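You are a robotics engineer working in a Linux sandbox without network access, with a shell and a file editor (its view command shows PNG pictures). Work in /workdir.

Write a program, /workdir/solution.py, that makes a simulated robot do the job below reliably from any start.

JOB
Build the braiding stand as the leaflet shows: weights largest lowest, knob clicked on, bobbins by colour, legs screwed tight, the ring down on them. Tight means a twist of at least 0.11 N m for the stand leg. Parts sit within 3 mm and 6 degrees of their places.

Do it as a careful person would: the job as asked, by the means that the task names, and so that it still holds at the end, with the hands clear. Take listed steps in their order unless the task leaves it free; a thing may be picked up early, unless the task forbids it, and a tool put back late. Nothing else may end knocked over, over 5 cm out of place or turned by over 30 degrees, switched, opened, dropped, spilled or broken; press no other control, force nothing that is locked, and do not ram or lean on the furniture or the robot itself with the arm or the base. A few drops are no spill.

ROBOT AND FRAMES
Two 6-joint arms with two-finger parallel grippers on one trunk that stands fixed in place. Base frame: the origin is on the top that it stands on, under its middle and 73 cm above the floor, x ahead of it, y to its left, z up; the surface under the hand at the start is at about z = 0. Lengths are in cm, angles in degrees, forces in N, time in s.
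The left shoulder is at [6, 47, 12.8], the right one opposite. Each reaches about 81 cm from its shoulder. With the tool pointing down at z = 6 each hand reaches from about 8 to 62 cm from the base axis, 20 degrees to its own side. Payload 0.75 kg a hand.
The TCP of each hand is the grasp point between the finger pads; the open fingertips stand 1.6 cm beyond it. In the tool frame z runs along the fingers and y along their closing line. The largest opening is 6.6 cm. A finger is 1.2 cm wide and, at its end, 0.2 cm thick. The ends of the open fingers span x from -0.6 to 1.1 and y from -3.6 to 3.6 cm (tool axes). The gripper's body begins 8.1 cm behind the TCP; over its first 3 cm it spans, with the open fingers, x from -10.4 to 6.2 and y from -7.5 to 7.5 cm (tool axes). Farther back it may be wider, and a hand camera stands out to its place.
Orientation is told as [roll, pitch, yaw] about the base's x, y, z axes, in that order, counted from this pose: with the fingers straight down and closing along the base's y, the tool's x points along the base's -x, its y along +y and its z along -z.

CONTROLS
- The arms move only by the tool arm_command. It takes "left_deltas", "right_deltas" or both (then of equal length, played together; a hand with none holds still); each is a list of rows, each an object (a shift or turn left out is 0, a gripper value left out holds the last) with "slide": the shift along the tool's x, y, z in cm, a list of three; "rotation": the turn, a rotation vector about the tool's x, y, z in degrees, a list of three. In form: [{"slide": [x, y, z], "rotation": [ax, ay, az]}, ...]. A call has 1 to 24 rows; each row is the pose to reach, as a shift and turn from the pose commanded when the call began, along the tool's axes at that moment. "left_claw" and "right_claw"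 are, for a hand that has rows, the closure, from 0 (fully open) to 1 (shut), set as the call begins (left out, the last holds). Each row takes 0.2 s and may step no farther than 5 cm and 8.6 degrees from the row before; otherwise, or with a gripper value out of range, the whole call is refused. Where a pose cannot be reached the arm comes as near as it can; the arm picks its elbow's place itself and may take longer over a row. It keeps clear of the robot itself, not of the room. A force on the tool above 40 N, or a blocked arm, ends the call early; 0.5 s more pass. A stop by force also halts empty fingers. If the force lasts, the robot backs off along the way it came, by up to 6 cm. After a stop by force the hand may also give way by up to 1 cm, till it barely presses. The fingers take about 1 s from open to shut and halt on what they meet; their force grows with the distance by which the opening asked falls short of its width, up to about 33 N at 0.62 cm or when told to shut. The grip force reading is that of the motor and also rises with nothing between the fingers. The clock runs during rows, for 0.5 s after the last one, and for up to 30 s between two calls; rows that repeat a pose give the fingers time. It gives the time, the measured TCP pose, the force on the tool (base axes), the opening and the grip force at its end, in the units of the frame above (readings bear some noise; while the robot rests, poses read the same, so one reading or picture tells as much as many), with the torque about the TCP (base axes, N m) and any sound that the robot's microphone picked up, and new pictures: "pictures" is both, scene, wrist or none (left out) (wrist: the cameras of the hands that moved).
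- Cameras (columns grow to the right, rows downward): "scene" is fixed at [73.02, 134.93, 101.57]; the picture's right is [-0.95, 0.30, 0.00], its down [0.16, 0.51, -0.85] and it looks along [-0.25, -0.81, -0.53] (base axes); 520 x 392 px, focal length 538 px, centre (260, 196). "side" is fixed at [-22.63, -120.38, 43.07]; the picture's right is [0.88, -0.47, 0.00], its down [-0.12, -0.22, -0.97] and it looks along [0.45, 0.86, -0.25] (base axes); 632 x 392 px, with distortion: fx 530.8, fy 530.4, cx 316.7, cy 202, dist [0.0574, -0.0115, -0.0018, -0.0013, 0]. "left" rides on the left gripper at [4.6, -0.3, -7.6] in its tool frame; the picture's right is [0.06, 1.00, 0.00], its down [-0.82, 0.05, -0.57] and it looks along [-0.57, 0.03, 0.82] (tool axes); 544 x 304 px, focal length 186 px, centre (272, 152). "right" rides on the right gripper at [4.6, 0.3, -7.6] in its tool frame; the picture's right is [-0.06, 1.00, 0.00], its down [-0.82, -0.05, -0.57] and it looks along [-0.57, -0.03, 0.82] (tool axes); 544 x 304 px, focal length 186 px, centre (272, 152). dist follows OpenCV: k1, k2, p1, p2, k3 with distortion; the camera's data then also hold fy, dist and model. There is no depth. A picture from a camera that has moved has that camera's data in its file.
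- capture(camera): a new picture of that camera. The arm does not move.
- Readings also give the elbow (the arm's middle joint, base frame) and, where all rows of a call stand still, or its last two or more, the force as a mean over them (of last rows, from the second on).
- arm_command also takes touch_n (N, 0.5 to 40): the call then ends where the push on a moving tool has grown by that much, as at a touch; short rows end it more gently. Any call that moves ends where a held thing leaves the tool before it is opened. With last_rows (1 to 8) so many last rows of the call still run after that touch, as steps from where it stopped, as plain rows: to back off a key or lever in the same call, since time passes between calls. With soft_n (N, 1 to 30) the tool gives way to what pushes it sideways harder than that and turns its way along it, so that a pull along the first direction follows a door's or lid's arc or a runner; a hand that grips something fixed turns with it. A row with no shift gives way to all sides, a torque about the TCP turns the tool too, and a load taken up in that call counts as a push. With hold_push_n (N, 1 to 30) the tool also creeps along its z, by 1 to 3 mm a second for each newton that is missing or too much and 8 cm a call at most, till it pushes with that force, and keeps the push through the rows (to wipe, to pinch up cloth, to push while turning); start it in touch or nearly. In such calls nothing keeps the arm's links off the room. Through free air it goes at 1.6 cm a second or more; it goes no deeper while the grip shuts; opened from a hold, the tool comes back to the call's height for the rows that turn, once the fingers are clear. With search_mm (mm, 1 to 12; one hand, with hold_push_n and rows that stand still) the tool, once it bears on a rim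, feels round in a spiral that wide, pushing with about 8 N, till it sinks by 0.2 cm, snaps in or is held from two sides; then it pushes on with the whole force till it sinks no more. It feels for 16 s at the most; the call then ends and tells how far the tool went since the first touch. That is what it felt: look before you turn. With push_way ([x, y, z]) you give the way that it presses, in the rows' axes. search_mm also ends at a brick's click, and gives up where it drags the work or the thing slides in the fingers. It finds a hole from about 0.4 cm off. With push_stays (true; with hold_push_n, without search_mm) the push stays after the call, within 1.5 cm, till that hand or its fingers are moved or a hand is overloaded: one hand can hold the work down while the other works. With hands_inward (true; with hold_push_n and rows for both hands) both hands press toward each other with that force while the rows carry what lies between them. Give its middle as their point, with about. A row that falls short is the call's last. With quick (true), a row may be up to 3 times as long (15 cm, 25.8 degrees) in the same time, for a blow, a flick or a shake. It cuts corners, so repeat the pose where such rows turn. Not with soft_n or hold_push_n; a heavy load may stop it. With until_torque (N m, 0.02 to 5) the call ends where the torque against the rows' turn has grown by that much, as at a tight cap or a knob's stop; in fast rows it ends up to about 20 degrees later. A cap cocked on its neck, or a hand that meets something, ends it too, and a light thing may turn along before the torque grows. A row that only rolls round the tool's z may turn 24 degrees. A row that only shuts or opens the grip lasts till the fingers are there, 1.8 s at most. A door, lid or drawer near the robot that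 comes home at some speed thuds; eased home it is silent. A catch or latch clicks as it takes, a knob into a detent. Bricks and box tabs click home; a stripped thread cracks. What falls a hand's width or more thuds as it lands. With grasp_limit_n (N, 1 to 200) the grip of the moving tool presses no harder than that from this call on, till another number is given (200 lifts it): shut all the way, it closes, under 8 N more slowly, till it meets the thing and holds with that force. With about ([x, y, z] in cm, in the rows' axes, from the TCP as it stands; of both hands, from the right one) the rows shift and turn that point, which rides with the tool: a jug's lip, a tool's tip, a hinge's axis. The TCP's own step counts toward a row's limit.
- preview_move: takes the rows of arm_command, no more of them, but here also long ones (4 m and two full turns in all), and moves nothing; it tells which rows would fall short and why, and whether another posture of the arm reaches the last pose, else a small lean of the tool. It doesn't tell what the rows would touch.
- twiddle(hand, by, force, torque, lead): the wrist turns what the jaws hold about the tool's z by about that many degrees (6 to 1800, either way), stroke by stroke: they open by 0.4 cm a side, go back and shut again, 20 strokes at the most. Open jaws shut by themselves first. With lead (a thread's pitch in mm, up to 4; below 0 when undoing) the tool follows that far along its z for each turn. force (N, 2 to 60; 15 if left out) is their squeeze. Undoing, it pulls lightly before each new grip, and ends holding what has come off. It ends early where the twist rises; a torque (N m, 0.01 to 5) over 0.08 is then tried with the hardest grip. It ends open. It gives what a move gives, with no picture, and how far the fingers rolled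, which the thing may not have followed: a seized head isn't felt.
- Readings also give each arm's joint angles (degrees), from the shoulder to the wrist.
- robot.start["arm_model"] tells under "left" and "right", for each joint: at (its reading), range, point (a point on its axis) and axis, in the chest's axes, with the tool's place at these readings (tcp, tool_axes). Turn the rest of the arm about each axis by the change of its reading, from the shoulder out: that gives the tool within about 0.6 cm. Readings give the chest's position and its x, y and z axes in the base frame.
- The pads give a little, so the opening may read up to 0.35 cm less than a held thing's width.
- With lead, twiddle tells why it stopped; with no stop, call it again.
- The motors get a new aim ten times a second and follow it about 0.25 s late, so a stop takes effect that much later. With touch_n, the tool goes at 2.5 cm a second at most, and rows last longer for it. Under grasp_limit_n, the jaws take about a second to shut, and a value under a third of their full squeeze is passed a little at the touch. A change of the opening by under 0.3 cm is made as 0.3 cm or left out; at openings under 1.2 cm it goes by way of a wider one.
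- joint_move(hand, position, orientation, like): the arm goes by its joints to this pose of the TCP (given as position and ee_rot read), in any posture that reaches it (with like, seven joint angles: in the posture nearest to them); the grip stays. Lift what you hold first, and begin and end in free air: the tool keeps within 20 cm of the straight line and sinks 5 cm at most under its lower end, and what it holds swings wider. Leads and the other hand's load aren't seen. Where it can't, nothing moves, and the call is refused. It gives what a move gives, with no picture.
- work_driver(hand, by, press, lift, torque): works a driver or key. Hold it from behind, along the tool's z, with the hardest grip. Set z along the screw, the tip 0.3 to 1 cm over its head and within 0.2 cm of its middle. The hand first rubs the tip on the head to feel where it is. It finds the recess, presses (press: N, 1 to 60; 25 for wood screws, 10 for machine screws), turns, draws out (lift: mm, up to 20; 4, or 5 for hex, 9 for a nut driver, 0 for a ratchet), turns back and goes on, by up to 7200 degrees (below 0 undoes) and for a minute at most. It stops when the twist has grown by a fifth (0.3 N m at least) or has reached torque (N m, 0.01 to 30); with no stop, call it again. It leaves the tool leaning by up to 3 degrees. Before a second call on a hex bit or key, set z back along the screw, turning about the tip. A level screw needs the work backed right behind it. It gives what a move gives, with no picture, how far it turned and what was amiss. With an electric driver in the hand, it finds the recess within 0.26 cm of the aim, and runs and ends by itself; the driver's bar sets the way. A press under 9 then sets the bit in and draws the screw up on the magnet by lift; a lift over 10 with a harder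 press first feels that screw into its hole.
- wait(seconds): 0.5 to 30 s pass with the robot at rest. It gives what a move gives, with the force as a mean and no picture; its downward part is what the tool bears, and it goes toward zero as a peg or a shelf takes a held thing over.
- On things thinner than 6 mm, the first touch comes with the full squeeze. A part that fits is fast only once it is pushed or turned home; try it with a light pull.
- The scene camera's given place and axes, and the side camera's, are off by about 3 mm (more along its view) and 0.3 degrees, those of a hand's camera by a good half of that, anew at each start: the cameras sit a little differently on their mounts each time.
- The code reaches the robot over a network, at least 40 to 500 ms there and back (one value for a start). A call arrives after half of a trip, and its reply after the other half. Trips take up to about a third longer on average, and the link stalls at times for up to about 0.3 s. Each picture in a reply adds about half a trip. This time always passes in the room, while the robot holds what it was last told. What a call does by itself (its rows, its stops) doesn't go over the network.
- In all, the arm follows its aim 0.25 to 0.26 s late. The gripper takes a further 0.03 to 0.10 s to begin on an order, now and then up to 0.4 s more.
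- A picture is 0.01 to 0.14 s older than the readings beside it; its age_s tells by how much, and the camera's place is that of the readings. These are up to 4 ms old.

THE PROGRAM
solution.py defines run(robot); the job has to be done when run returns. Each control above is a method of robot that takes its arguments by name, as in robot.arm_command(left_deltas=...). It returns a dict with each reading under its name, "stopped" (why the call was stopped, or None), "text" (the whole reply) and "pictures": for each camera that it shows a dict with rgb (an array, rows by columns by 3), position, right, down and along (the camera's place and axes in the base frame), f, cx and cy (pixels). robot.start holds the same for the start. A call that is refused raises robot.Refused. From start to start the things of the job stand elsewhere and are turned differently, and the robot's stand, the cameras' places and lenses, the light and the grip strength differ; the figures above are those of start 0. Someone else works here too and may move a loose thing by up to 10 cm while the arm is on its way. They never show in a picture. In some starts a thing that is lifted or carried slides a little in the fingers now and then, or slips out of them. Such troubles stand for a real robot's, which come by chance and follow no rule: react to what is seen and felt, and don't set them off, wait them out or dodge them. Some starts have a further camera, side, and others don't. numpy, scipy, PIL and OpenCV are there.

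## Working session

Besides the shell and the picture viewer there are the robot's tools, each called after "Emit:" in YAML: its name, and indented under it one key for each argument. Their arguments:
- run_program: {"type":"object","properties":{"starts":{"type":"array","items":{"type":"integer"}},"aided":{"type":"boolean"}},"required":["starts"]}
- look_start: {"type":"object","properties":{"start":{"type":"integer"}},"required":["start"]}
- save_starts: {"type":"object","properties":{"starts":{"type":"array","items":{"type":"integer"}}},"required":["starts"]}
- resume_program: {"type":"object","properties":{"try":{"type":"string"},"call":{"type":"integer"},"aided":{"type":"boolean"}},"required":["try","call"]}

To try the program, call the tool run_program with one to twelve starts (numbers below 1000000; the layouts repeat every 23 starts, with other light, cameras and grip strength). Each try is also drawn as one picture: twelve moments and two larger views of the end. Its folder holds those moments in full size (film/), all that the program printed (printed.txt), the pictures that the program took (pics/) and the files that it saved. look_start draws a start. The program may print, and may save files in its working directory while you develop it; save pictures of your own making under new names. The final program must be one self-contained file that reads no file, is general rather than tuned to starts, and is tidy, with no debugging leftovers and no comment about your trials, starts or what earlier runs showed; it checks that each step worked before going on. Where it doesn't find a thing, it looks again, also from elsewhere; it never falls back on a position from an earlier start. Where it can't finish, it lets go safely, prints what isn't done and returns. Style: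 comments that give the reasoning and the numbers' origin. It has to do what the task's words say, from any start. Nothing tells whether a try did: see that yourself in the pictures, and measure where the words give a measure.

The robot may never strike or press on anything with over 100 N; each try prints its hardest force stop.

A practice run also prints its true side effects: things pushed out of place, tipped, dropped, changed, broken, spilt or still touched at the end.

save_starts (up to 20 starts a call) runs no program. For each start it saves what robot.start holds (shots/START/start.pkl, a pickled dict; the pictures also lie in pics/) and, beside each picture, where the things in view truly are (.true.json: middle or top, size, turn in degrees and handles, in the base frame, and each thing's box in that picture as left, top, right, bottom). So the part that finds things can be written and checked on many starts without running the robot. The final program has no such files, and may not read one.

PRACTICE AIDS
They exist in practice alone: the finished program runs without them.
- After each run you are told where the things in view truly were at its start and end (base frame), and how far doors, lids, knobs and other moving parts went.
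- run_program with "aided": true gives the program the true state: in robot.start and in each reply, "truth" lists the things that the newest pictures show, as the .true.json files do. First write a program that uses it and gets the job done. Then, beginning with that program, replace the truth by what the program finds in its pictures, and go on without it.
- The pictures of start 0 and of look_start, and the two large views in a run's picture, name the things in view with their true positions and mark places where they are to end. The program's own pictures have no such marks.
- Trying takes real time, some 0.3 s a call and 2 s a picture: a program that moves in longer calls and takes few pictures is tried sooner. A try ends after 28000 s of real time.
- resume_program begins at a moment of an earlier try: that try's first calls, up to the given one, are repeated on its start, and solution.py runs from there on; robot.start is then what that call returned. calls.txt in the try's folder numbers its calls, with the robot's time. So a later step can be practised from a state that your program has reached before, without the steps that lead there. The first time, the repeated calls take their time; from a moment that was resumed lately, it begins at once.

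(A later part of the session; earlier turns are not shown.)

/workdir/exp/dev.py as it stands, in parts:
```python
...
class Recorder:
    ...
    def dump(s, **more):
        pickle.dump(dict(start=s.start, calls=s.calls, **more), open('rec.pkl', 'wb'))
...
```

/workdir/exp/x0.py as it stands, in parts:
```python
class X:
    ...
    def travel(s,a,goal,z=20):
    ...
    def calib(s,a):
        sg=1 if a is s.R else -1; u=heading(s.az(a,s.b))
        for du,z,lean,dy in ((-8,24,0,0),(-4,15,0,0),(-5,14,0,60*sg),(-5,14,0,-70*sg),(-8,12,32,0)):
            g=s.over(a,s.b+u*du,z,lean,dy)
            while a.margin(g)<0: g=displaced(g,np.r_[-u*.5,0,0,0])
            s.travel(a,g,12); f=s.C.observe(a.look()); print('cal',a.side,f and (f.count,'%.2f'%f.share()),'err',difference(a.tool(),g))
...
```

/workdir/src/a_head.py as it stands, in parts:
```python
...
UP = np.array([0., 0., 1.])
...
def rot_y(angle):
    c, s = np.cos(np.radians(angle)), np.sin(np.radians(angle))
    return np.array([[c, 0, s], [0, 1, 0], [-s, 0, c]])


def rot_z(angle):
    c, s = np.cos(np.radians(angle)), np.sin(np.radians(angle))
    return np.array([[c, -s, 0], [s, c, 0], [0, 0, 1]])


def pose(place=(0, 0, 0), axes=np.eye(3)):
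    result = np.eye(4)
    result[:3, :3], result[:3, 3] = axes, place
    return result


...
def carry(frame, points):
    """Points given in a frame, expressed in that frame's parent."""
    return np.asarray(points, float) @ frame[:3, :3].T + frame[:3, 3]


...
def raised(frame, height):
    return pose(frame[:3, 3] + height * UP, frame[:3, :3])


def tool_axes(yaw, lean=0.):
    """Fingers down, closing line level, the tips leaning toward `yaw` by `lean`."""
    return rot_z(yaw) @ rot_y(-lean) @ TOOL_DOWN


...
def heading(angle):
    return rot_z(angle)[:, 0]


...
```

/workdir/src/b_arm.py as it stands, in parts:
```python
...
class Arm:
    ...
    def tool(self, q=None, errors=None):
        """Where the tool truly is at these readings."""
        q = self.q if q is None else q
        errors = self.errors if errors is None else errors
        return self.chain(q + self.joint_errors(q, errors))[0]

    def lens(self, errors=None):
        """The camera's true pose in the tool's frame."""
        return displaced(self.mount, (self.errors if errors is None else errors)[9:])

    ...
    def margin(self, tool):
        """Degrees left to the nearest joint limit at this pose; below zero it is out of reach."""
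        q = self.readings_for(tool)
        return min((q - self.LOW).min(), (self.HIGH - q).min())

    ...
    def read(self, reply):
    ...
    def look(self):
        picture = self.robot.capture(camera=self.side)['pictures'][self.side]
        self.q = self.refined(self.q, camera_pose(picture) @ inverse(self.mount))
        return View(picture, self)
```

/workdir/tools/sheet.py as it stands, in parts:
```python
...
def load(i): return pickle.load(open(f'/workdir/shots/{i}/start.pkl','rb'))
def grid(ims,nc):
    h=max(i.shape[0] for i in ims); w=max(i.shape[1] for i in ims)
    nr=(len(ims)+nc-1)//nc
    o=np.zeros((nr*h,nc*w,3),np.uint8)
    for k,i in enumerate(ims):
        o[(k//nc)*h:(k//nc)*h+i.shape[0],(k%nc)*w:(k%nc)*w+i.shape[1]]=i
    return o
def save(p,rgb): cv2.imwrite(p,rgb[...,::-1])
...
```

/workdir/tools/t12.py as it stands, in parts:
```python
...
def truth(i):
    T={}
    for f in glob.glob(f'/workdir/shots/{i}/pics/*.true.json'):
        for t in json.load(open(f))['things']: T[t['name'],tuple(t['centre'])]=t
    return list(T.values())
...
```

```bash
cd /workdir && cat exp/dev.py exp/x0.py tools/mk.sh tools/env.py tools/sheet.py
```

```text
# ================================================================ development only
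import pickle, time
np.set_printoptions(precision=2, suppress=True, linewidth=200)
class Recorder:
    def __init__(s, robot):
        s.robot, s.start, s.Refused, s.calls = robot, robot.start, robot.Refused, []
        s.truth = {}
        s.note(robot.start)
    def note(s, r):
        t = r.get('truth') if isinstance(r, dict) else None
        if t: s.last_truth = t['things'] if isinstance(t, dict) else t
    def __getattr__(s, name):
        f = getattr(s.robot, name)
        def call(**kw):
            r = f(**kw); s.note(r)
            slim = dict(r)
            if r.get('pictures'):
                slim['pictures'] = {k: {**p, 'rgb': cv2.imencode('.png', p['rgb'], [cv2.IMWRITE_PNG_COMPRESSION, 1])[1]} for k, p in r['pictures'].items()}
            s.calls.append((name, kw, slim))
            return r
        return call
    def dump(s, **more):
        pickle.dump(dict(start=s.start, calls=s.calls, **more), open('rec.pkl', 'wb'))
def things(robot, name):
    t = robot.start['truth']; t = t['things'] if isinstance(t, dict) else t
    return [x for x in t if x['name'] == name]
SHOTS = []
def shot(view, tag, *models, s=2):
    o = cv2.resize(view.rgb, None, fx=s, fy=s, interpolation=cv2.INTER_CUBIC)
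    for frame, pieces in models:
        for p in pieces:
            c = carry(frame, p.corners); c = c[c[:, 2] > .5]
            if len(c) < 3: continue
            h = cv2.convexHull(view.pixels(c).astype(np.float32))
            cv2.polylines(o, [(((h + .5) * s - .5).clip(-3e4, 3e4) * 16).astype(np.int32)], True, (0, 0, 255), 1, cv2.LINE_AA, 4)
    SHOTS.append(tag)
    cv2.imwrite('s%03d_%s.jpg' % (len(SHOTS), tag), o[..., ::-1], [cv2.IMWRITE_JPEG_QUALITY, 93])
class X:
    def __init__(s, robot):
        s.robot=robot; s.L,s.R=Arm(robot,'left'),Arm(robot,'right'); s.C=Calibration([s.L,s.R])
        b=things(robot,'braiding stand base')[0]; s.C.set_base([*b['centre'][:2],b['yaw']],1.); s.b=np.r_[b['centre'][:2],0]
    def az(s,a,p): return bearing(np.array(p)[:2]-a.shoulder[:2])
    def over(s,a,p,z,lean=0,dy=0): return pose([p[0],p[1],z],tool_axes(s.az(a,p)+dy,lean))
    def travel(s,a,goal,z=20):
        a.renew_aim(); t=a.tool()
        if t[2,3]<z-.5:
            up=raised(t,z-t[2,3])
            for _ in range(40):
              if a.margin(up)<0: up=displaced(up,np.r_[-heading(s.az(a,t[:3,3]))*.5,0,0,0])
            a.straight(up)
        q0=a.q.copy(); hi=raised(goal,max(0,z-goal[2,3]))
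        for _ in range(40):
          if a.margin(hi)<0: hi=displaced(hi,np.r_[-heading(s.az(a,hi[:3,3]))*.5,0,0,0])
        q1=a.readings_for(hi); a.glide(lambda t:a.tool(q0+(q1-q0)*t))
        if goal[2,3]<z: a.straight(goal)
    def calib(s,a):
        sg=1 if a is s.R else -1; u=heading(s.az(a,s.b))
        for du,z,lean,dy in ((-8,24,0,0),(-4,15,0,0),(-5,14,0,60*sg),(-5,14,0,-70*sg),(-8,12,32,0)):
            g=s.over(a,s.b+u*du,z,lean,dy)
            while a.margin(g)<0: g=displaced(g,np.r_[-u*.5,0,0,0])
            s.travel(a,g,12); f=s.C.observe(a.look()); print('cal',a.side,f and (f.count,'%.2f'%f.share()),'err',difference(a.tool(),g))
    def settle(s,a,goal,local=(0,0,0),tol=.06):
        want=carry(goal,local); o=[]; fine=False
        for k in range(25):
            e=want-carry(a.tool(),local); o.append('%.0f/%.0f'%(norm(e[:2])*100,e[2]*100))
            if norm(e[:2])<tol and abs(e[2])<.25 and (fine or tol>.1): break
            if norm(e[:2])>.6 or abs(e[2])>.25: a.follow([a.readings_for(goal)]); fine=False
            else:
                J=a.chain(a.q)[1]; J=J[:3]+np.radians(np.cross(J[3:].T,a.tool()[:3,:3]@local)).T
                a.dither(np.linalg.solve(J[:2,3:5],e[:2])); fine=True
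        print(' settle',' '.join(o))
    def locate(s,a,kind,p,tag,z=0):
        v=a.look(); back=inverse(v.camera)
        f=max([v.fit(kind.pieces,back@pose([p[0],p[1],z]),spread_in(back[:3,:3],(.7,.7,.15),(.2,.2,.01)),(6,4,3,2,2),start=back@pose([p[0]+dx,p[1]+dy,z])) for dx in(-.6,0,.6) for dy in(-.6,0,.6)],key=lambda f:f.share())
        shot(v,tag,(f.frame,kind.pieces)); w=v.camera@f.frame; print(tag,'at',w[:3,3],'share','%.2f'%f.share(),f.count); return w[:3,3]
    def inhand(s,a,kind,held,tag):
        v=a.look(); back=inverse(a.lens())
        mid=pose([0,0,kind.hold]); G=np.eye(6); G[:3,3:]=np.radians(np.cross(np.eye(3),(back@held)[:3,:3]@[0,0,-kind.hold])).T
        f=max([v.fit(kind.pieces,back@held,G@spread_in(back[:3,:3],(.25,.08,.25),(1,2,.01))@G.T,(6,4,3,2,2),start=back@displaced(held,[dx,0,dz,0,0,0])) for dx in (-.3,0,.3) for dz in (-.3,0,.3)],key=lambda f:f.share())
        hid=v.hidden.copy()
        for p in kind.pieces: v.paint(hid,carry(f.frame,p.corners),3)
        now=a.lens()@f.frame; g=s.C.observe(v,hidden=hid) if 'held' not in tag else None
        shot(v,tag,(f.frame,kind.pieces),(s.C.seen_from(v,s.C.state),BASE_PIECES))
        print(tag,'slid',difference(now,held),'share','%.2f'%f.share(),f.count,'base',g and (g.count,'%.2f'%g.share())); return now
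    def pick(s,a,kind,p,lean=0,dy=0,tag='',z=0):
        s.travel(a,s.over(a,p,z+kind.hold+5+(kind is LEG)*2,lean,dy),14+z+(kind is LEG)*8); a.grip(min(6.6,2*kind.radius+1.6))
        a.look(); c=[t['centre'] for t in s.robot.last_truth if abs(t['size'][0]-2*kind.radius)<.1 and abs(t['size'][2]-kind.height)<.1]
        c=min(c,key=lambda c:norm(np.array(c[:2])-p[:2]))
        if norm(np.array(c[:2])-p[:2])>1 and kind is not LEG: print('MOVED'); return s.pick(a,kind,c,lean,dy,tag,z)
        p=s.locate(a,kind,p,tag+'_pre',z); g=s.over(a,p,z+kind.hold,lean,dy)
        a.straight(raised(g,.8)); a.follow([a.readings_for(raised(g,.3))]); s.settle(a,g,tol=.12)
        held=inverse(a.tool())@pose([p[0],p[1],z]); held[1,3]=0
        a.grip(0); print('width',a.width,a.reply[a.side+'_gripper_force'])
        a.straight(raised(a.tool(),5)); return s.inhand(a,kind,held,tag+'_held')
    def lower(s,a,dz,step=.2,**kw):
        J=a.chain(a.q)[1]; d=np.zeros(6); d[1]=-dz/J[2,1]; n=int(np.ceil(dz/step))
        a.follow([a.q+d*k/n for k in range(1,n+1)],learn=False)
    def hover(s,a,kind,held,at,top,lean,dy,tag,off=(0,0),gap=.5):
        def goal():
            p=carry(s.C.base,[*at,top+gap])+[*off,0]; p=p+heading(s.az(a,p))*gap*(12.8-top)/52; ax=tool_axes(s.az(a,p)+dy,lean)
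            return pose(p-ax@held[:3,3],ax)
        s.travel(a,raised(goal(),2),top+kind.hold+2 if kind is LEG else 14); held=s.inhand(a,kind,held,tag+'_over')
        a.straight(goal()); s.settle(a,goal(),held[:3,3]); return held
    def rel(s,a,held,at): 
        T=inverse(s.C.base)@a.tool()@held; return np.r_[T[:3,3]-[*at,0],T[:2,2]*57.3]
    def search(s,a,push=5,mm=4):
        a.send([a.aim]*3,hold_push_n=push,search_mm=mm,push_way=(a.tool()[:3,:3].T@-UP).tolist()); print(a.reply['stopped'], [v for k,v in a.reply.items() if 'went' in k])
        if not a.reply['stopped']: a.guess_aim(); a.aim[1]+=.9
    def sink(s,a,dz):
        q=a.aim.copy(); d=np.zeros(6); d[1]=-dz/a.chain(a.q)[1][2,1]; a.send([q+d*k/3 for k in (1,2,3)])
    def insert(s,a,kind,held,at,top,seat,tag):
        print('hover',s.rel(a,held,at),a.bands[:,1])
        s.lower(a,1.1); print('low',s.rel(a,held,at),a.force)
        for k in range(2):
            if s.rel(a,held,at)[2]>top-.3: s.sink(a,.4); print('sink',s.rel(a,held,at),a.force)
        if s.rel(a,held,at)[2]>top-.3:
            s.search(a); print('search',s.rel(a,held,at),a.force)
        if seat is None: return
        r=s.rel(a,held,at); a.straight(raised(a.tool(),seat-r[2]),1.,False); print('seat',s.rel(a,held,at),a.force)
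#!/bin/bash
cd /workdir; cat src/[a-y]_*.py exp/dev.py "$@" > solution.py; python3 -c "import ast;ast.parse(open('solution.py').read())"
import sys,glob,time; sys.path[:0]=['/workdir/tools']
from sheet import *
_last=last
for f in sorted(glob.glob('/workdir/src/[a-y]_*.py')): exec(compile(open(f).read(),f,'exec'))
np.set_printoptions(precision=2,suppress=True,linewidth=200)
def draw(v,frame,pieces,s=2,o=None,col=(0,0,255)):
    o=up(v.rgb,s) if o is None else o
    for p in pieces:
        c=carry(frame,p.corners); c=c[c[:,2]>.5]
        if len(c)<3: continue
        h=cv2.convexHull(v.pixels(c).astype(np.float32))
        cv2.polylines(o,[(((h+.5)*s-.5).clip(-3e4,3e4)*16).astype(np.int32)],True,col,1,cv2.LINE_AA,4)
    return o
class Stub:
    def __init__(s,start): s.start=start
def views_of(d):
    """(index, picture, last readings) of every capture in a recorded run"""
    r=rec(d); arms={k:Arm(Stub(r['start']),k) for k in ('left','right')}; out=[]
    for i,(n,kw,rp) in enumerate(r['calls']):
        if n=='capture' and kw['camera'] in arms:
            a=arms[kw['camera']]; p=dict(pic(rp)); p['rgb']=cv2.imdecode(p['rgb'],1)
            a.q=a.refined(a.q,camera_pose(p)@inverse(a.mount)); v=View(p,a); v.i=i; v.truth=rp.get('truth'); out.append(v)
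        elif 'left_position' in rp:
            for a in arms.values(): a.read(rp)
    return r,arms,out
import pickle, numpy as np, cv2, sys
def load(i): return pickle.load(open(f'/workdir/shots/{i}/start.pkl','rb'))
def grid(ims,nc):
    h=max(i.shape[0] for i in ims); w=max(i.shape[1] for i in ims)
    nr=(len(ims)+nc-1)//nc
    o=np.zeros((nr*h,nc*w,3),np.uint8)
    for k,i in enumerate(ims):
        o[(k//nc)*h:(k//nc)*h+i.shape[0],(k%nc)*w:(k%nc)*w+i.shape[1]]=i
    return o
def save(p,rgb): cv2.imwrite(p,rgb[...,::-1])
import glob
def last(k=1): return sorted(glob.glob('/workdir/runs/*'),key=lambda s:int(s.split('/')[-1].split('_')[0]))[-k]
def log(d=None): return pickle.load(open((d or last())+'/log.pkl','rb'))
def pic(r): return list(r['pictures'].values())[0]
def up(i,s): return cv2.resize(i,None,fx=s,fy=s,interpolation=cv2.INTER_CUBIC)
def plot(series,w=500,h=260,title=''):
    o=np.full((h,w,3),255,np.uint8); X=np.concatenate([s[0] for s in series]); Y=np.concatenate([s[1] for s in series])
    x0,x1,y0,y1=X.min(),X.max()+1e-9,Y.min(),Y.max()+1e-9
    f=lambda x,y:np.c_[40+(np.asarray(x)-x0)/(x1-x0)*(w-50),h-20-(np.asarray(y)-y0)/(y1-y0)*(h-40)].astype(np.int32)
    for y in np.linspace(y0,y1,5):
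        p=f([x0,x1],[y,y]); cv2.line(o,tuple(p[0]),tuple(p[1]),(220,220,220)); cv2.putText(o,'%.2f'%y,(0,p[0][1]+4),0,.35,(0,0,0))
    for s,c in zip(series,[(255,0,0),(0,0,255),(0,150,0),(0,0,0),(200,0,200),(200,150,0)]*5):
        p=f(*s[:2])
        if len(s)<3: cv2.polylines(o,[p],False,c,1,cv2.LINE_AA)
        for q in p: cv2.circle(o,tuple(q),2,c,-1)
    cv2.putText(o,'%s  x %.2f..%.2f'%(title,x0,x1),(50,h-4),0,.45,(0,0,0)); return o
def shots(pats,d=None,nc=3,crop=None,sc=1):
    d=d or last(); fs=[f for f in sorted(glob.glob(d+'/s[0-9]*.jpg')) if any(p in f.split('/')[-1] for p in pats)]; ims=[]
    for f in fs:
        o=cv2.imread(f)[...,::-1]
        if crop: o=o[crop[1]:crop[3],crop[0]:crop[2]]
        o=cv2.resize(o,None,fx=sc,fy=sc,interpolation=cv2.INTER_AREA if sc<1 else cv2.INTER_CUBIC).copy()
        cv2.putText(o,f.split('/')[-1][1:-4],(3,14),0,.5,(255,0,255),1,cv2.LINE_AA); ims.append(o)
    save('/workdir/view/a.png',grid(ims,nc))
def rec(d=None): return pickle.load(open((d or last())+'/rec.pkl','rb'))
```

View /workdir/start0/pics/000_scene.png

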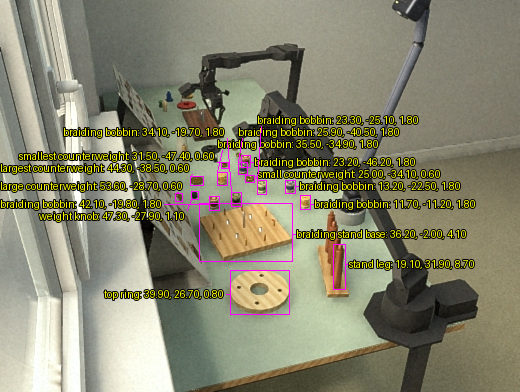

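```bash
cd /workdir && cat exp/x5.py tools/t12.py && python3 tools/t12.py | head -60; python3 -c "
import json
t=json.load(open('shots/0/pics/000_scene.true.json'))
print(type(t)); 
for x in (t['things'] if isinstance(t,dict) else t): print(x)
"; ls runs
```

```text
def run(robot):
    robot=Recorder(robot)
    try: go(robot)
    finally: robot.dump()
def extra(r): return [(a,b) for a,b in r.items() if not a.startswith(('left','right','chest','time','text','truth','pic')) and b]
def go(robot):
    x=X(robot); R,L=x.R,x.L
    def tr(a,tag,at):
        shot(a.look(),tag); p=carry(x.C.base,[*at,0]); print('   ',tag,[(t['centre'],t['yaw'],t['tilt']) for t in robot.last_truth if 'base' in t['name'] or 'leg' in t['name'] and norm(p[:2]-t['centre'][:2])<3],(inverse(x.C.base)@a.tool())[:3,3]-[*at,0],a.reply[a.side+'_torque'],extra(a.reply),round(a.q[5]),a.width)
    x.travel(L,pose([30,30,30],tool_axes(0)),26); x.calib(R); x.travel(R,pose([30,-38,30],tool_axes(0)),26); x.calib(L)
    t=things(robot,'stand leg')[0]; kind=LEG
    S=sorted(STUDS,key=lambda s:-norm(carry(x.C.base,[*s,0])-L.shoulder))
    for k,at in enumerate(S):
        p=np.array(t['centre'])+5.4*k*heading(t['yaw']); lean=25 if k<2 else 12
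        held=x.pick(L,kind,p,lean,0,'leg',1.4)
        x.travel(L,raised(L.tool(),8),20)
        p=carry(x.C.base,[*at,0]); x.travel(L,x.over(L,p,30,lean),30)
        held=x.hover(L,kind,held,at,STUD_TOP,lean,0,'leg'); x.insert(L,kind,held,at,STUD_TOP,2.55,'leg')
        L.grip(4); tr(L,'free',at); L.straight(displaced(L.tool(),np.r_[-7*L.tool()[:3,2],0,0,0]))
    x.travel(L,pose([30,30,30],tool_axes(0)),26)
    for k,at in enumerate(S):
        a=R if k<2 else L; p=carry(x.C.base,[*at,0])
        if k==2: x.travel(R,pose([30,-38,30],tool_axes(0)),26)
        a.grip(4); x.travel(a,x.over(a,p,19.5),22); x.C.observe(a.look()); p=carry(x.C.base,[*at,0]); print('margin',a.margin(x.over(a,p,13.6)))
        g=x.over(a,p,13.6); a.straight(g); x.settle(a,g,tol=.09); tr(a,'at',at)
        for by,tq in ((1800,.15),(360,.15),(180,.2),(180,.3))+(((180,.5),) if k==3 else ()):
            r=robot.twiddle(hand=a.side,by=by,force=15,torque=tq,lead=1.25); a.read(r); a.guess_aim(); print(by,tq,r['time'],end=''); tr(a,'tw',at)
        a.grip(4.5); a.straight(raised(a.tool(),6),learn=False)
exec(open('/workdir/tools/env.py').read())
import json
def truth(i):
    T={}
    for f in glob.glob(f'/workdir/shots/{i}/pics/*.true.json'):
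        for t in json.load(open(f))['things']: T[t['name'],tuple(t['centre'])]=t
    return list(T.values())
if __name__=='__main__':
  for i in range(23):
    T=truth(i); b=[t for t in T if 'base' in t['name']][0]; B=pose([*b['centre'][:2],0],rot_z(b['yaw'])); st=load(i)
    sh={s:Arm(Stub(st),s).shoulder for s in ('left','right')}
    d=lambda s,p:norm((carry(B,[*p,0])-sh[s])[:2])
    ring=[t for t in T if 'ring' in t['name']]; leg=[t for t in T if 'leg' in t['name']]
    print(i,b['centre'][:2],'rod R%.0f L%.0f'%(d('right',(0,0)),d('left',(0,0))),'studs',' '.join('%.1f/%.1f'%(d('left',s),d('right',s)) for s in STUDS),'pinsR',np.sort([round(d('right',p)) for p in PINS])[-3:],'ring',ring and ring[0]['centre'][:2],'leg',leg and (leg[0]['centre'][:2],leg[0]['yaw']),np.round(st['left_position']),np.round(st['right_position']))
0 [36.2, -2.0] rod R54 L58 studs 59.8/48.6 62.9/54.1 55.8/59.8 52.3/54.9 pinsR [60 63 63] ring [39.9, 26.7] leg ([19.1, 31.9], -105.0) [29.  3. 26.] [ 36. -39.  25.]
1 [32.8, -0.6] rod R54 L55 studs 56.1/48.2 60.2/52.1 53.7/59.0 49.1/55.6 pinsR [61 61 63] ring [37.0, 28.4] leg ([20.6, 35.6], -100.0) [35.  6. 22.] [ 35. -23.  22.]
2 [35.1, -2.4] rod R53 L57 studs 56.0/58.8 51.9/54.5 59.2/47.7 62.8/52.6 pinsR [60 61 63] ring [39.7, 24.7] leg ([23.4, 30.7], -115.0) [35.  7. 22.] [ 39. -29.  24.]
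3 [30.7, -0.1] rod R53 L53 studs 55.0/47.7 58.7/51.4 52.0/58.4 47.8/55.1 pinsR [60 60 63] ring [40.8, 25.9] leg ([24.1, 34.9], -109.0) [35.  3. 21.] [ 40. -37.  27.]
4 [32.5, 4.8] rod R58 L50 studs 51.2/52.9 55.4/56.5 49.1/63.5 44.3/60.3 pinsR [65 66 68] ring [31.7, 28.5] leg ([11.3, 28.2], -79.0) [34.  9. 22.] [ 29. -20.  29.]
5 [20.4, 8.6] rod R57 L41 studs 46.3/54.5 39.3/62.2 35.8/60.7 43.4/52.8 pinsR [63 66 67] ring [36.0, 32.9] leg ([21.2, 41.8], -94.0) [32. 14. 22.] [ 40. -47.  21.]
6 [34.0, -1.0] rod R54 L56 studs 57.3/48.4 61.0/52.8 54.4/59.4 50.1/55.5 pinsR [61 62 63] ring [40.5, 24.4] leg ([20.7, 37.6], -74.0) [29.  2. 24.] [ 31. -28.  32.]
7 [27.4, -1.3] rod R50 L53 studs 54.8/45.4 58.2/48.5 51.4/55.7 47.4/53.0 pinsR [57 58 60] ring [40.2, 26.5] leg ([23.6, 32.6], -119.0) [35.  5. 22.] [ 39. -28.  22.]
8 [25.3, -1.6] rod R49 L52 studs 57.7/47.0 50.9/54.4 46.9/52.2 54.2/44.4 pinsR [56 58 59] ring [41.8, 22.9] leg ([27.4, 32.4], -125.0) [34. 10. 22.] [ 30. -19.  30.]
9 [29.0, 4.0] rod R56 L49 studs 50.7/50.7 54.2/54.2 47.5/61.3 43.4/58.2 pinsR [63 63 66] ring [36.4, 31.7] leg ([16.3, 37.1], -103.0) [35.  7. 21.] [ 32. -27.  32.]
10 [35.7, 10.2] rod R64 L47 studs 48.0/59.2 52.9/62.8 47.2/69.8 41.6/66.6 pinsR [72 72 74] ring [37.4, 35.0] leg ([9.4, 32.4], -69.0) [32. 14. 25.] [ 37. -19.  22.]
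11 [33.2, -0.1] rod R54 L54 studs 59.9/52.8 53.5/59.6 48.9/56.2 55.9/48.9 pinsR [61 62 64] ring [41.0, 24.0] leg ([21.0, 36.0], -74.0) [35.  4. 22.] [ 28. -22.  31.]
12 [32.7, -0.4] rod R54 L54 studs 56.4/48.2 59.8/52.7 53.0/59.2 49.0/55.3 pinsR [60 62 63] ring [41.1, 28.0] leg ([25.6, 36.7], -97.0) [34.  7. 22.] [ 37. -19.  22.]
13 [35.2, 9.2] rod R63 L48 studs 48.9/57.9 53.4/62.0 47.3/68.8 42.2/65.2 pinsR [70 71 73] ring [40.4, 36.0] leg ([10.7, 32.8], -74.0) [32. 15. 27.] [ 37. -19.  22.]
14 [32.7, 10.0] rod R63 L46 studs 47.0/57.6 51.2/61.4 44.9/68.4 40.1/64.9 pinsR [70 70 73] ring [37.4, 34.6] leg ([22.2, 43.2], -73.0) [32. 14. 22.] [ 40. -47.  21.]
15 [34.4, -1.4] rod R54 L56 studs 57.8/48.2 61.6/52.7 54.9/59.3 50.6/55.3 pinsR [60 62 63] ring [40.8, 27.6] leg ([12.7, 29.7], -93.0) [29.  2. 24.] [ 30. -29.  31.]
16 [29.0, -1.4] rod R51 L54 studs 52.4/56.3 48.1/53.6 55.3/45.9 59.1/49.1 pinsR [58 59 61] ring [41.1, 26.4] leg ([23.0, 37.8], -99.0) [29.  1. 22.] [ 42. -40.  26.]
17 [26.4, 5.1] rod R56 L47 studs 49.3/50.6 51.8/54.5 44.5/61.4 41.5/57.9 pinsR [63 63 66] ring [40.4, 32.0] leg ([25.9, 40.8], -92.0) [31. 18. 28.] [ 33. -12.  25.]
18 [27.8, -1.8] rod R50 L53 studs 51.8/55.5 48.2/52.4 55.6/44.9 58.8/48.5 pinsR [57 58 60] ring [36.7, 23.9] leg ([15.9, 33.8], -80.0) [35.  5. 22.] [ 29. -20.  31.]
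19 [36.9, -0.7] rod R56 L57 studs 58.8/50.0 62.2/55.4 55.3/61.3 51.5/56.5 pinsR [61 64 65] ring [40.1, 31.3] leg ([24.4, 33.5], -109.0) [29.  2. 22.] [ 31. -28.  30.]
20 [33.4, -2.1] rod R53 L56 studs 57.7/47.2 61.8/51.3 55.2/58.0 50.7/54.5 pinsR [60 60 62] ring [37.0, 25.7] leg ([11.1, 32.4], -69.0) [29. -0. 21.] [ 31. -29.  32.]
21 [24.4, -1.3] rod R49 L52 studs 56.6/48.0 49.0/54.7 46.9/51.1 54.8/43.9 pinsR [56 57 59] ring [37.6, 29.5] leg ([7.7, 30.7], -51.0) [35.  7. 22.] [ 37. -25.  22.]
22 [34.0, -1.0] rod R54 L56 studs 57.3/48.4 61.1/52.8 54.4/59.4 50.1/55.5 pinsR [61 62 63] ring [46.9, 26.5] leg ([16.9, 32.2], -80.0) [34.  8. 22.] [ 37. -19.  22.]
<class 'dict'>
{'name': 'braiding stand base', 'centre': [36.2, -2.0, 4.1], 'size': [23.0, 23.0, 8.2], 'yaw': -83.0, 'tilt': 0, 'foot_top_z': [0.0, 8.2], 'box': [199, 203, 292, 261]}
{'name': 'largest counterweight', 'centre': [44.3, -38.5, 0.6], 'size': [4.8, 4.8, 1.2], 'yaw': -36.0, 'tilt': 0, 'foot_top_z': [0.0, 1.2], 'box': [190, 176, 203, 185]}
{'name': 'large counterweight', 'centre': [53.6, -28.7, 0.6], 'size': [4.1, 4.1, 1.2], 'yaw': -22.0, 'tilt': 0, 'foot_top_z': [0.0, 1.2], 'box': [175, 193, 182, 201]}
{'name': 'small counterweight', 'centre': [25.0, -34.1, 0.6], 'size': [3.4, 3.4, 1.2], 'yaw': -127.0, 'tilt': 0, 'foot_top_z': [0.0, 1.2], 'box': [245, 175, 254, 182]}
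{'name': 'smallest counterweight', 'centre': [31.5, -47.4, 0.6], 'size': [2.7, 2.7, 1.2], 'yaw': 113.0, 'tilt': 0, 'foot_top_z': [0.0, 1.2], 'box': [221, 162, 228, 168]}
{'name': 'braiding bobbin', 'centre': [42.1, -19.8, 1.8], 'size': [3.4, 3.4, 3.6], 'yaw': -119.0, 'tilt': 0, 'foot_top_z': [0.0, 3.6], 'box': [209, 196, 219, 210]}
{'name': 'braiding bobbin', 'centre': [23.2, -46.2, 1.8], 'size': [3.4, 3.4, 3.6], 'yaw': -7.0, 'tilt': 0, 'foot_top_z': [0.0, 3.6], 'box': [241, 155, 250, 167]}
{'name': 'braiding bobbin', 'centre': [11.7, -11.2, 1.8], 'size': [3.4, 3.4, 3.6], 'yaw': 109.0, 'tilt': 0, 'foot_top_z': [0.0, 3.6], 'box': [300, 195, 310, 209]}
{'name': 'braiding bobbin', 'centre': [35.5, -34.9, 1.8], 'size': [3.4, 3.4, 3.6], 'yaw': -150.0, 'tilt': 0, 'foot_top_z': [0.0, 3.6], 'box': [217, 172, 227, 185]}
{'name': 'braiding bobbin', 'centre': [25.9, -40.5, 1.8], 'size': [3.4, 3.4, 3.6], 'yaw': 104.0, 'tilt': 0, 'foot_top_z': [0.0, 3.6], 'box': [238, 162, 247, 174]}
{'name': 'braiding bobbin', 'centre': [13.2, -22.5, 1.8], 'size': [3.4, 3.4, 3.6], 'yaw': -109.0, 'tilt': 0, 'foot_top_z': [0.0, 3.6], 'box': [285, 180, 295, 193]}
{'name': 'braiding bobbin', 'centre': [23.3, -25.1, 1.8], 'size': [3.4, 3.4, 3.6], 'yaw': 32.0, 'tilt': 0, 'foot_top_z': [0.0, 3.6], 'box': [257, 180, 266, 194]}
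{'name': 'braiding bobbin', 'centre': [34.1, -19.7, 1.8], 'size': [3.4, 3.4, 3.6], 'yaw': -63.0, 'tilt': 0, 'foot_top_z': [0.0, 3.6], 'box': [231, 192, 241, 206]}
{'name': 'top ring', 'centre': [39.9, 26.7, 0.8], 'size': [16.1, 16.1, 1.6], 'yaw': -68.0, 'tilt': 0, 'foot_top_z': [0.0, 1.6], 'box': [230, 270, 289, 314]}
{'name': 'weight knob', 'centre': [47.3, -27.9, 1.1], 'size': [2.2, 2.2, 2.2], 'yaw': -88.0, 'tilt': 0, 'foot_top_z': [0.0, 2.2], 'box': [191, 191, 198, 199]}
{'name': 'stand leg', 'centre': [19.1, 31.9, 8.7], 'size': [2.2, 2.2, 14.5], 'yaw': -105.0, 'tilt': 0, 'foot_top_z': [1.4, 15.9], 'box': [333, 244, 345, 289]}
003_start5
004_start0
005_start0
006_start0
007_start1
007_start17
007_start2
007_start6
007_start8
008_start0
009_start0
011_start0
012_start8
013_start8
014_start8
015_start8
016_start8
017_start1
017_start8
018_start8
019_start0
```

```bash
cd /workdir && cat > tools/t13.py <<'E'
exec(open('/workdir/tools/t12.py').read().split("if __name__")[0])
ims=[]
for i in range(23):
    T=truth(i); o=np.full((300,230,3),235,np.uint8)
    f=lambda p:(int(15+p[0]*2.9),int(150-p[1]*2.9))
    cv2.circle(o,f((0,0)),13,(0,0,0),-1)
    for s in (47,-47): cv2.circle(o,f((6,s)),20,(90,90,90),1)
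    for t in T:
        c=t['centre']
        if 'base' in t['name']:
            B=pose([*c[:2],0],rot_z(t['yaw'])); cv2.polylines(o,[np.array([f(carry(B,[x,y,0])) for x,y in ((-11.5,-11.5),(11.5,-11.5),(11.5,11.5),(-11.5,11.5))])],True,(150,90,0),1)
        elif 'leg' in t['name']:
            for k in range(4): cv2.circle(o,f(np.array(c)+5.4*k*heading(t['yaw'])),3,(200,0,0),-1)
        else:
            col=(200,160,0) if 'counter' in t['name'] else (0,0,0) if 'knob' in t['name'] else (0,0,255) if 'bobbin' in t['name'] else (150,90,0)
            cv2.circle(o,f(c),int(t['size'][0]/2*2.9),col,1 if 'ring' in t['name'] else -1)
    cv2.putText(o,'%d (%d)'%(i,len(T)),(150,15),0,.45,(255,0,255)); o[:,-1]=0;o[-1]=0; ims.append(o)
save('/workdir/view/a.png',grid(ims,8))
ims=[]
for i in (0,3,5,10,17,21):
    st=load(i); ims+= [st['pictures']['left']['rgb'],st['pictures']['right']['rgb'],st['pictures']['scene']['rgb'][60:364]]
save('/workdir/view/b.png',grid(ims,3))
E
python3 tools/t13.py
```

```text
(no output)
```

View /workdir/view/a.png

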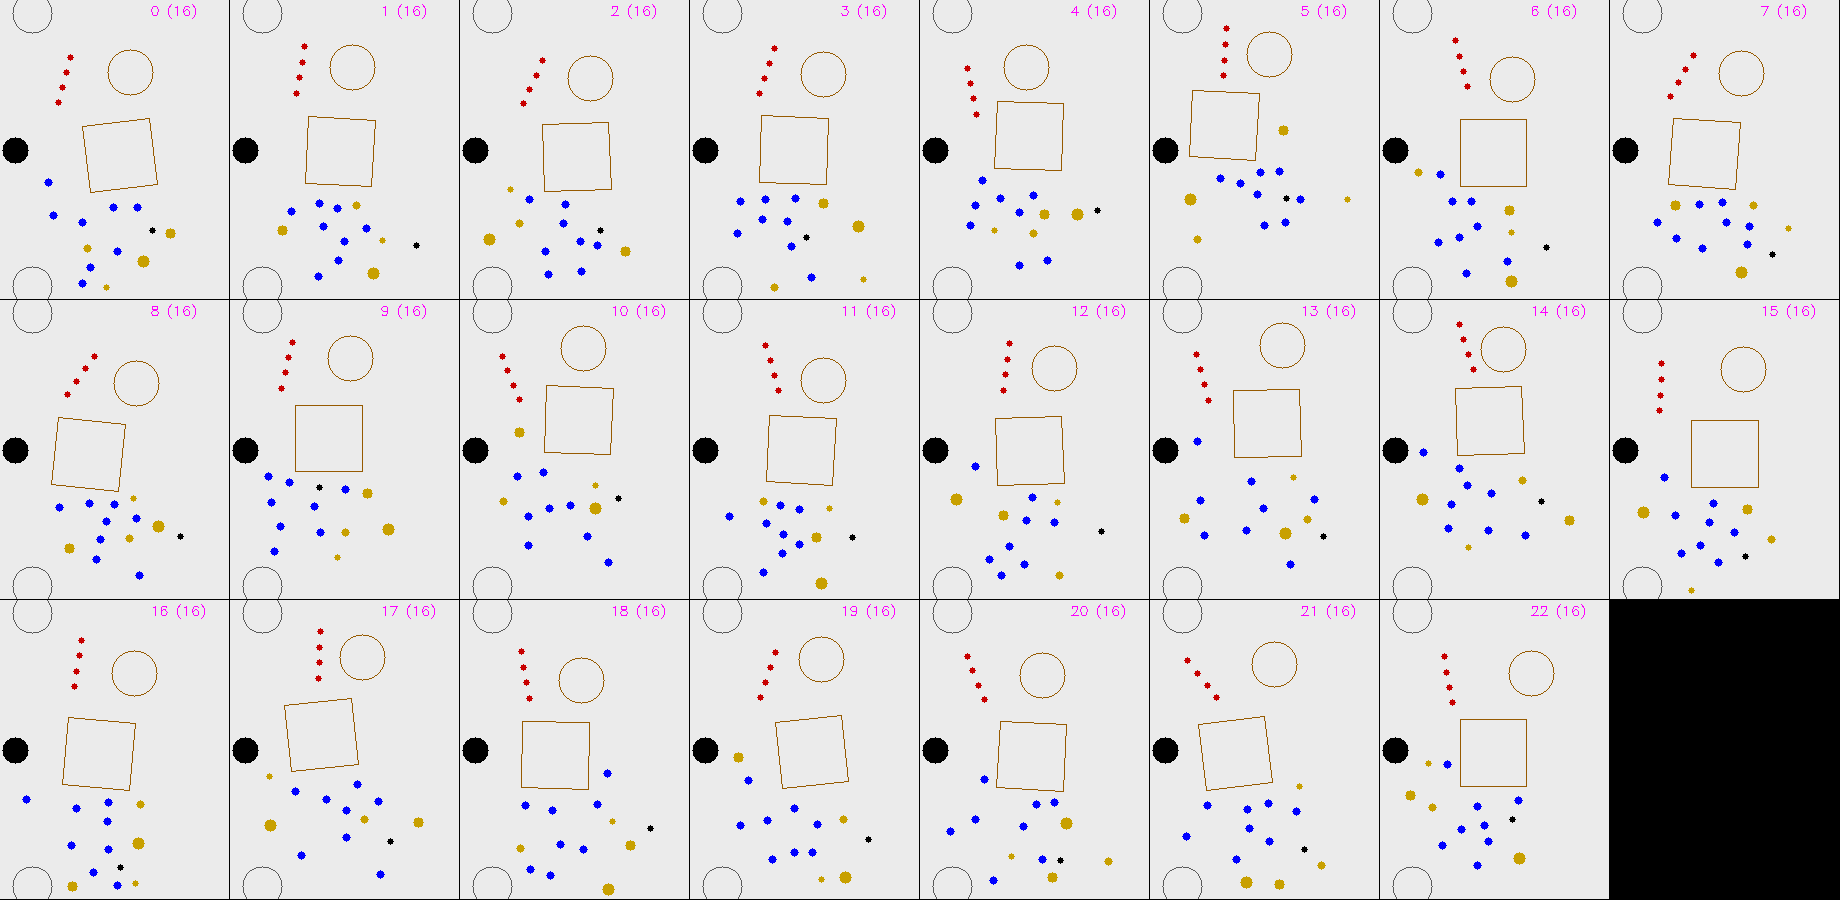

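View /workdir/view/b.png

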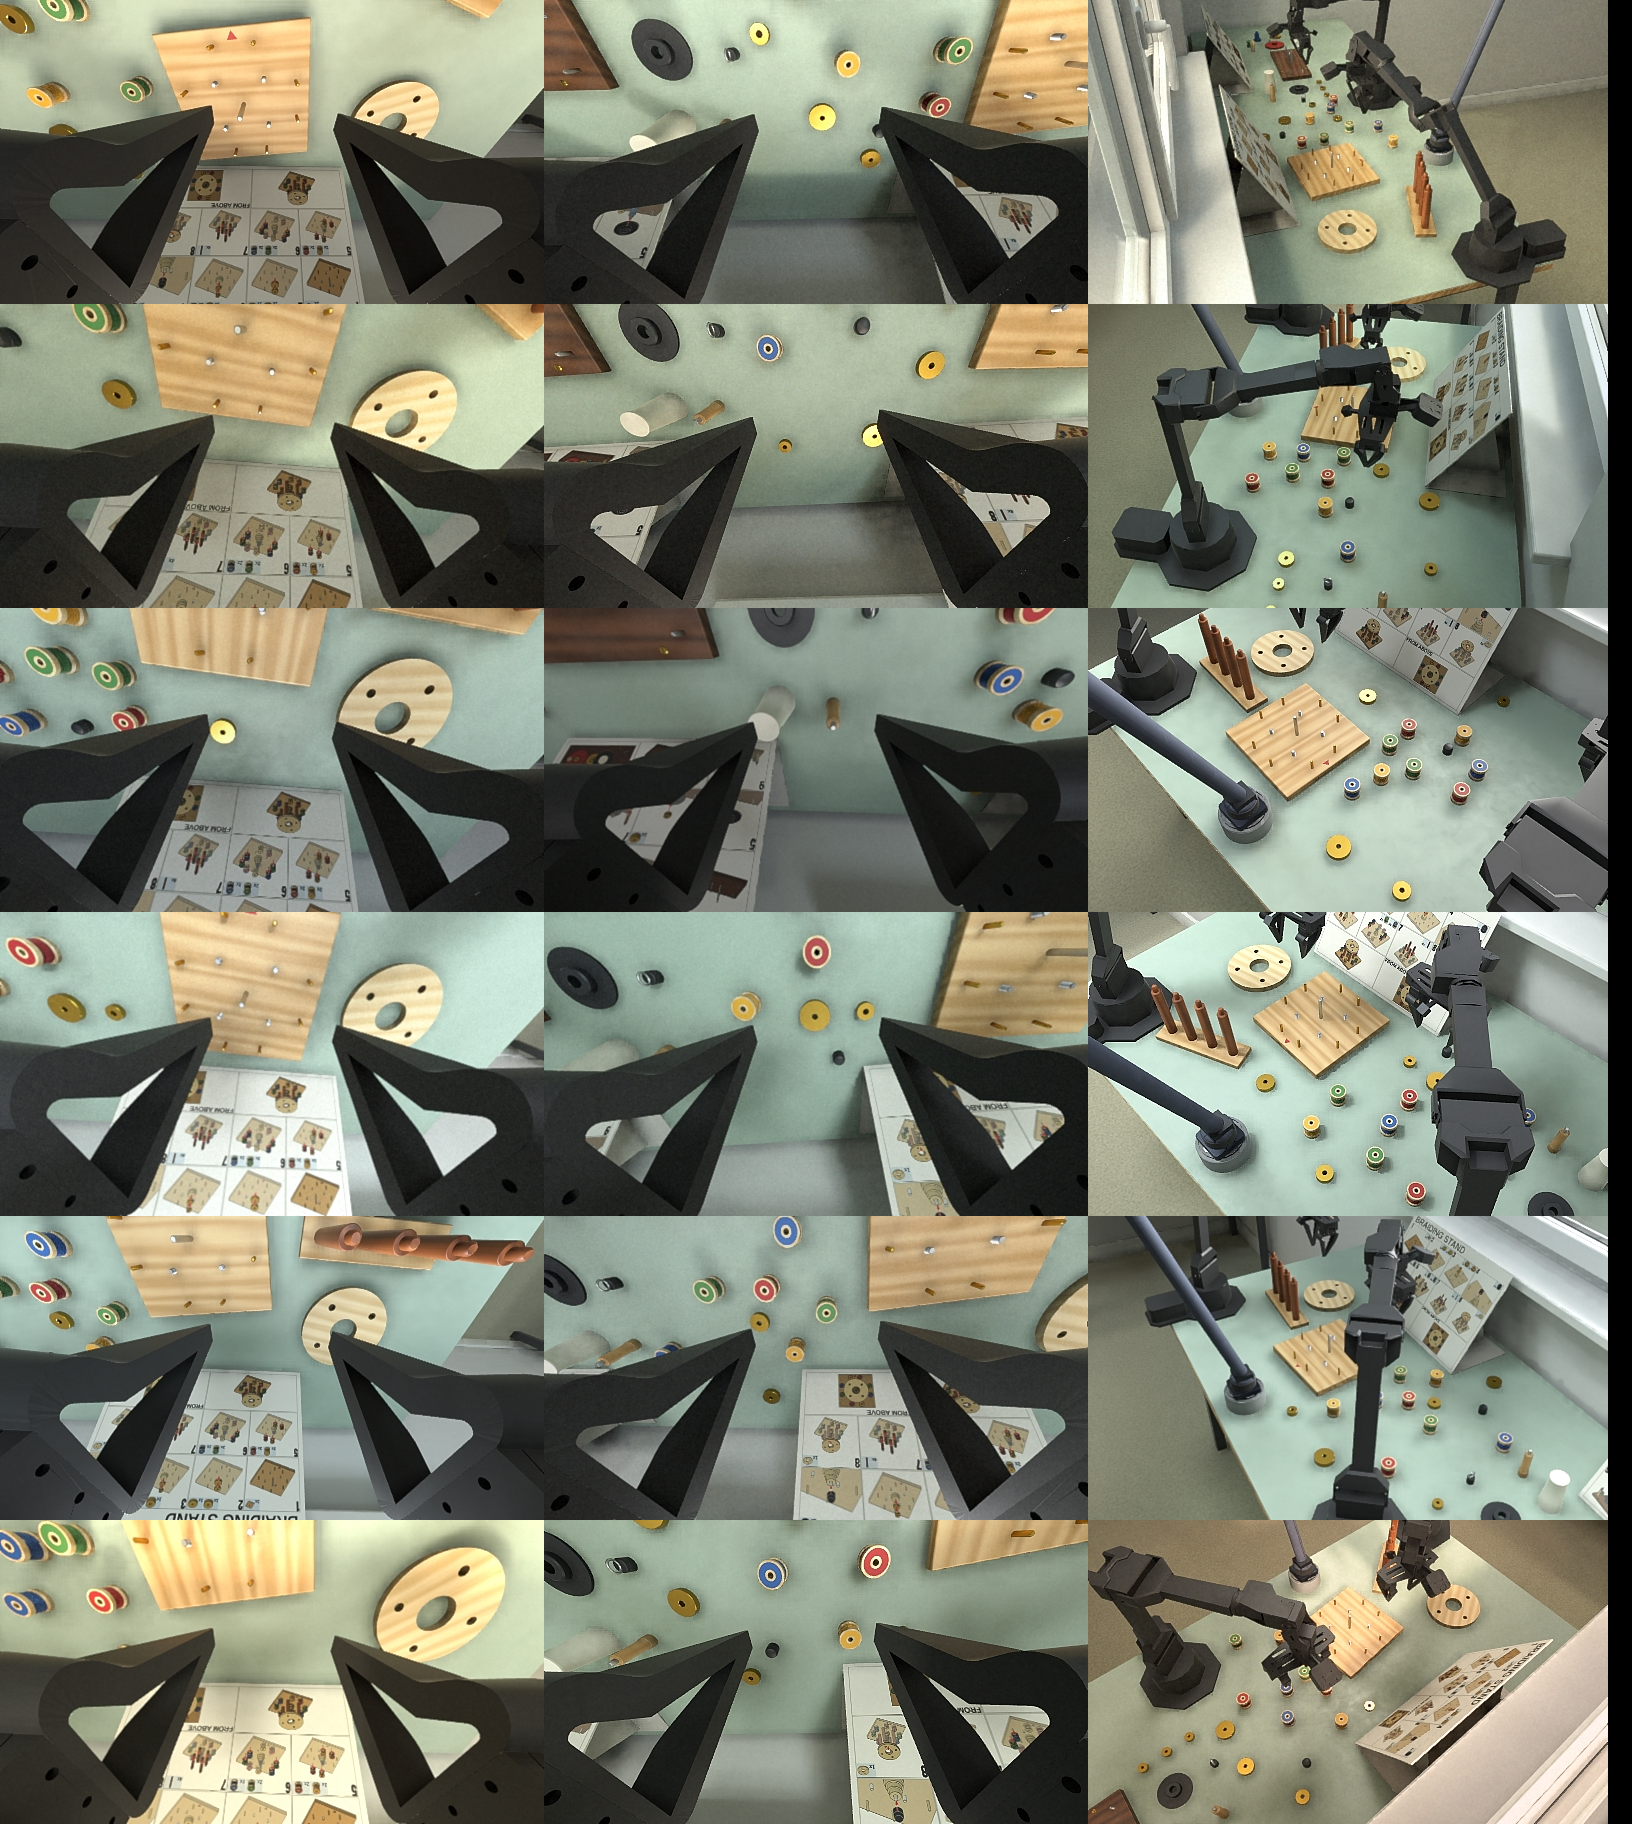

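```bash
cd /workdir && cat > exp/x6.py <<'E'
def run(robot):
    robot=Recorder(robot); robot.tags=[]
    try: go(robot)
    finally: robot.dump(tags=robot.tags)
def gaze(arm,target,distance,yaw):
    for lean in range(0,50,5):
        axes=tool_axes(yaw,lean); p=pose(np.r_[target,0]-distance*axes@rot_y(-9)@UP-axes@arm.lens()[:3,3],axes)
        if arm.margin(p)>5: break
    return p
def go(robot):
    import builtins; global print; print=lambda *a,**k:None
    x=X(robot); R,L=x.R,x.L
    def see(a,t,d,yaw,tag):
        g=gaze(a,t,d,yaw); x.travel(a,g,min(g[2,3],a.tool()[2,3])); a.look(); robot.tags.append((tag,len(robot.calls)-1))
    x.travel(R,pose([35,-42,28],tool_axes(0)),20)
    see(L,(30,4),48,-60,'first'); 
    x.calib(L); x.travel(L,raised(L.tool(),14),26)
    for t,yaw in (((42,28),0),((28,28),0),((14,28),0),((22,36),-90),((22,22),-90),((20,28),-45)): see(L,t,42,yaw,'left')
    x.travel(L,pose([35,42,28],tool_axes(0)),26)
    see(R,x.b[:2],40,55,'rfirst'); x.calib(R); x.travel(R,raised(R.tool(),12),24)
    for y in (4,-6,-16,-26,-36,-46): see(R,(33,y),35,90,'right')
    for xx in (58,48,38,28,18,8): see(R,(xx,-26),35,0,'right2')
    robot.tags.append(('state',x.C.state.copy()))
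E
tools/mk.sh exp/x0.py exp/x6.py
```

```text
(no output)
```

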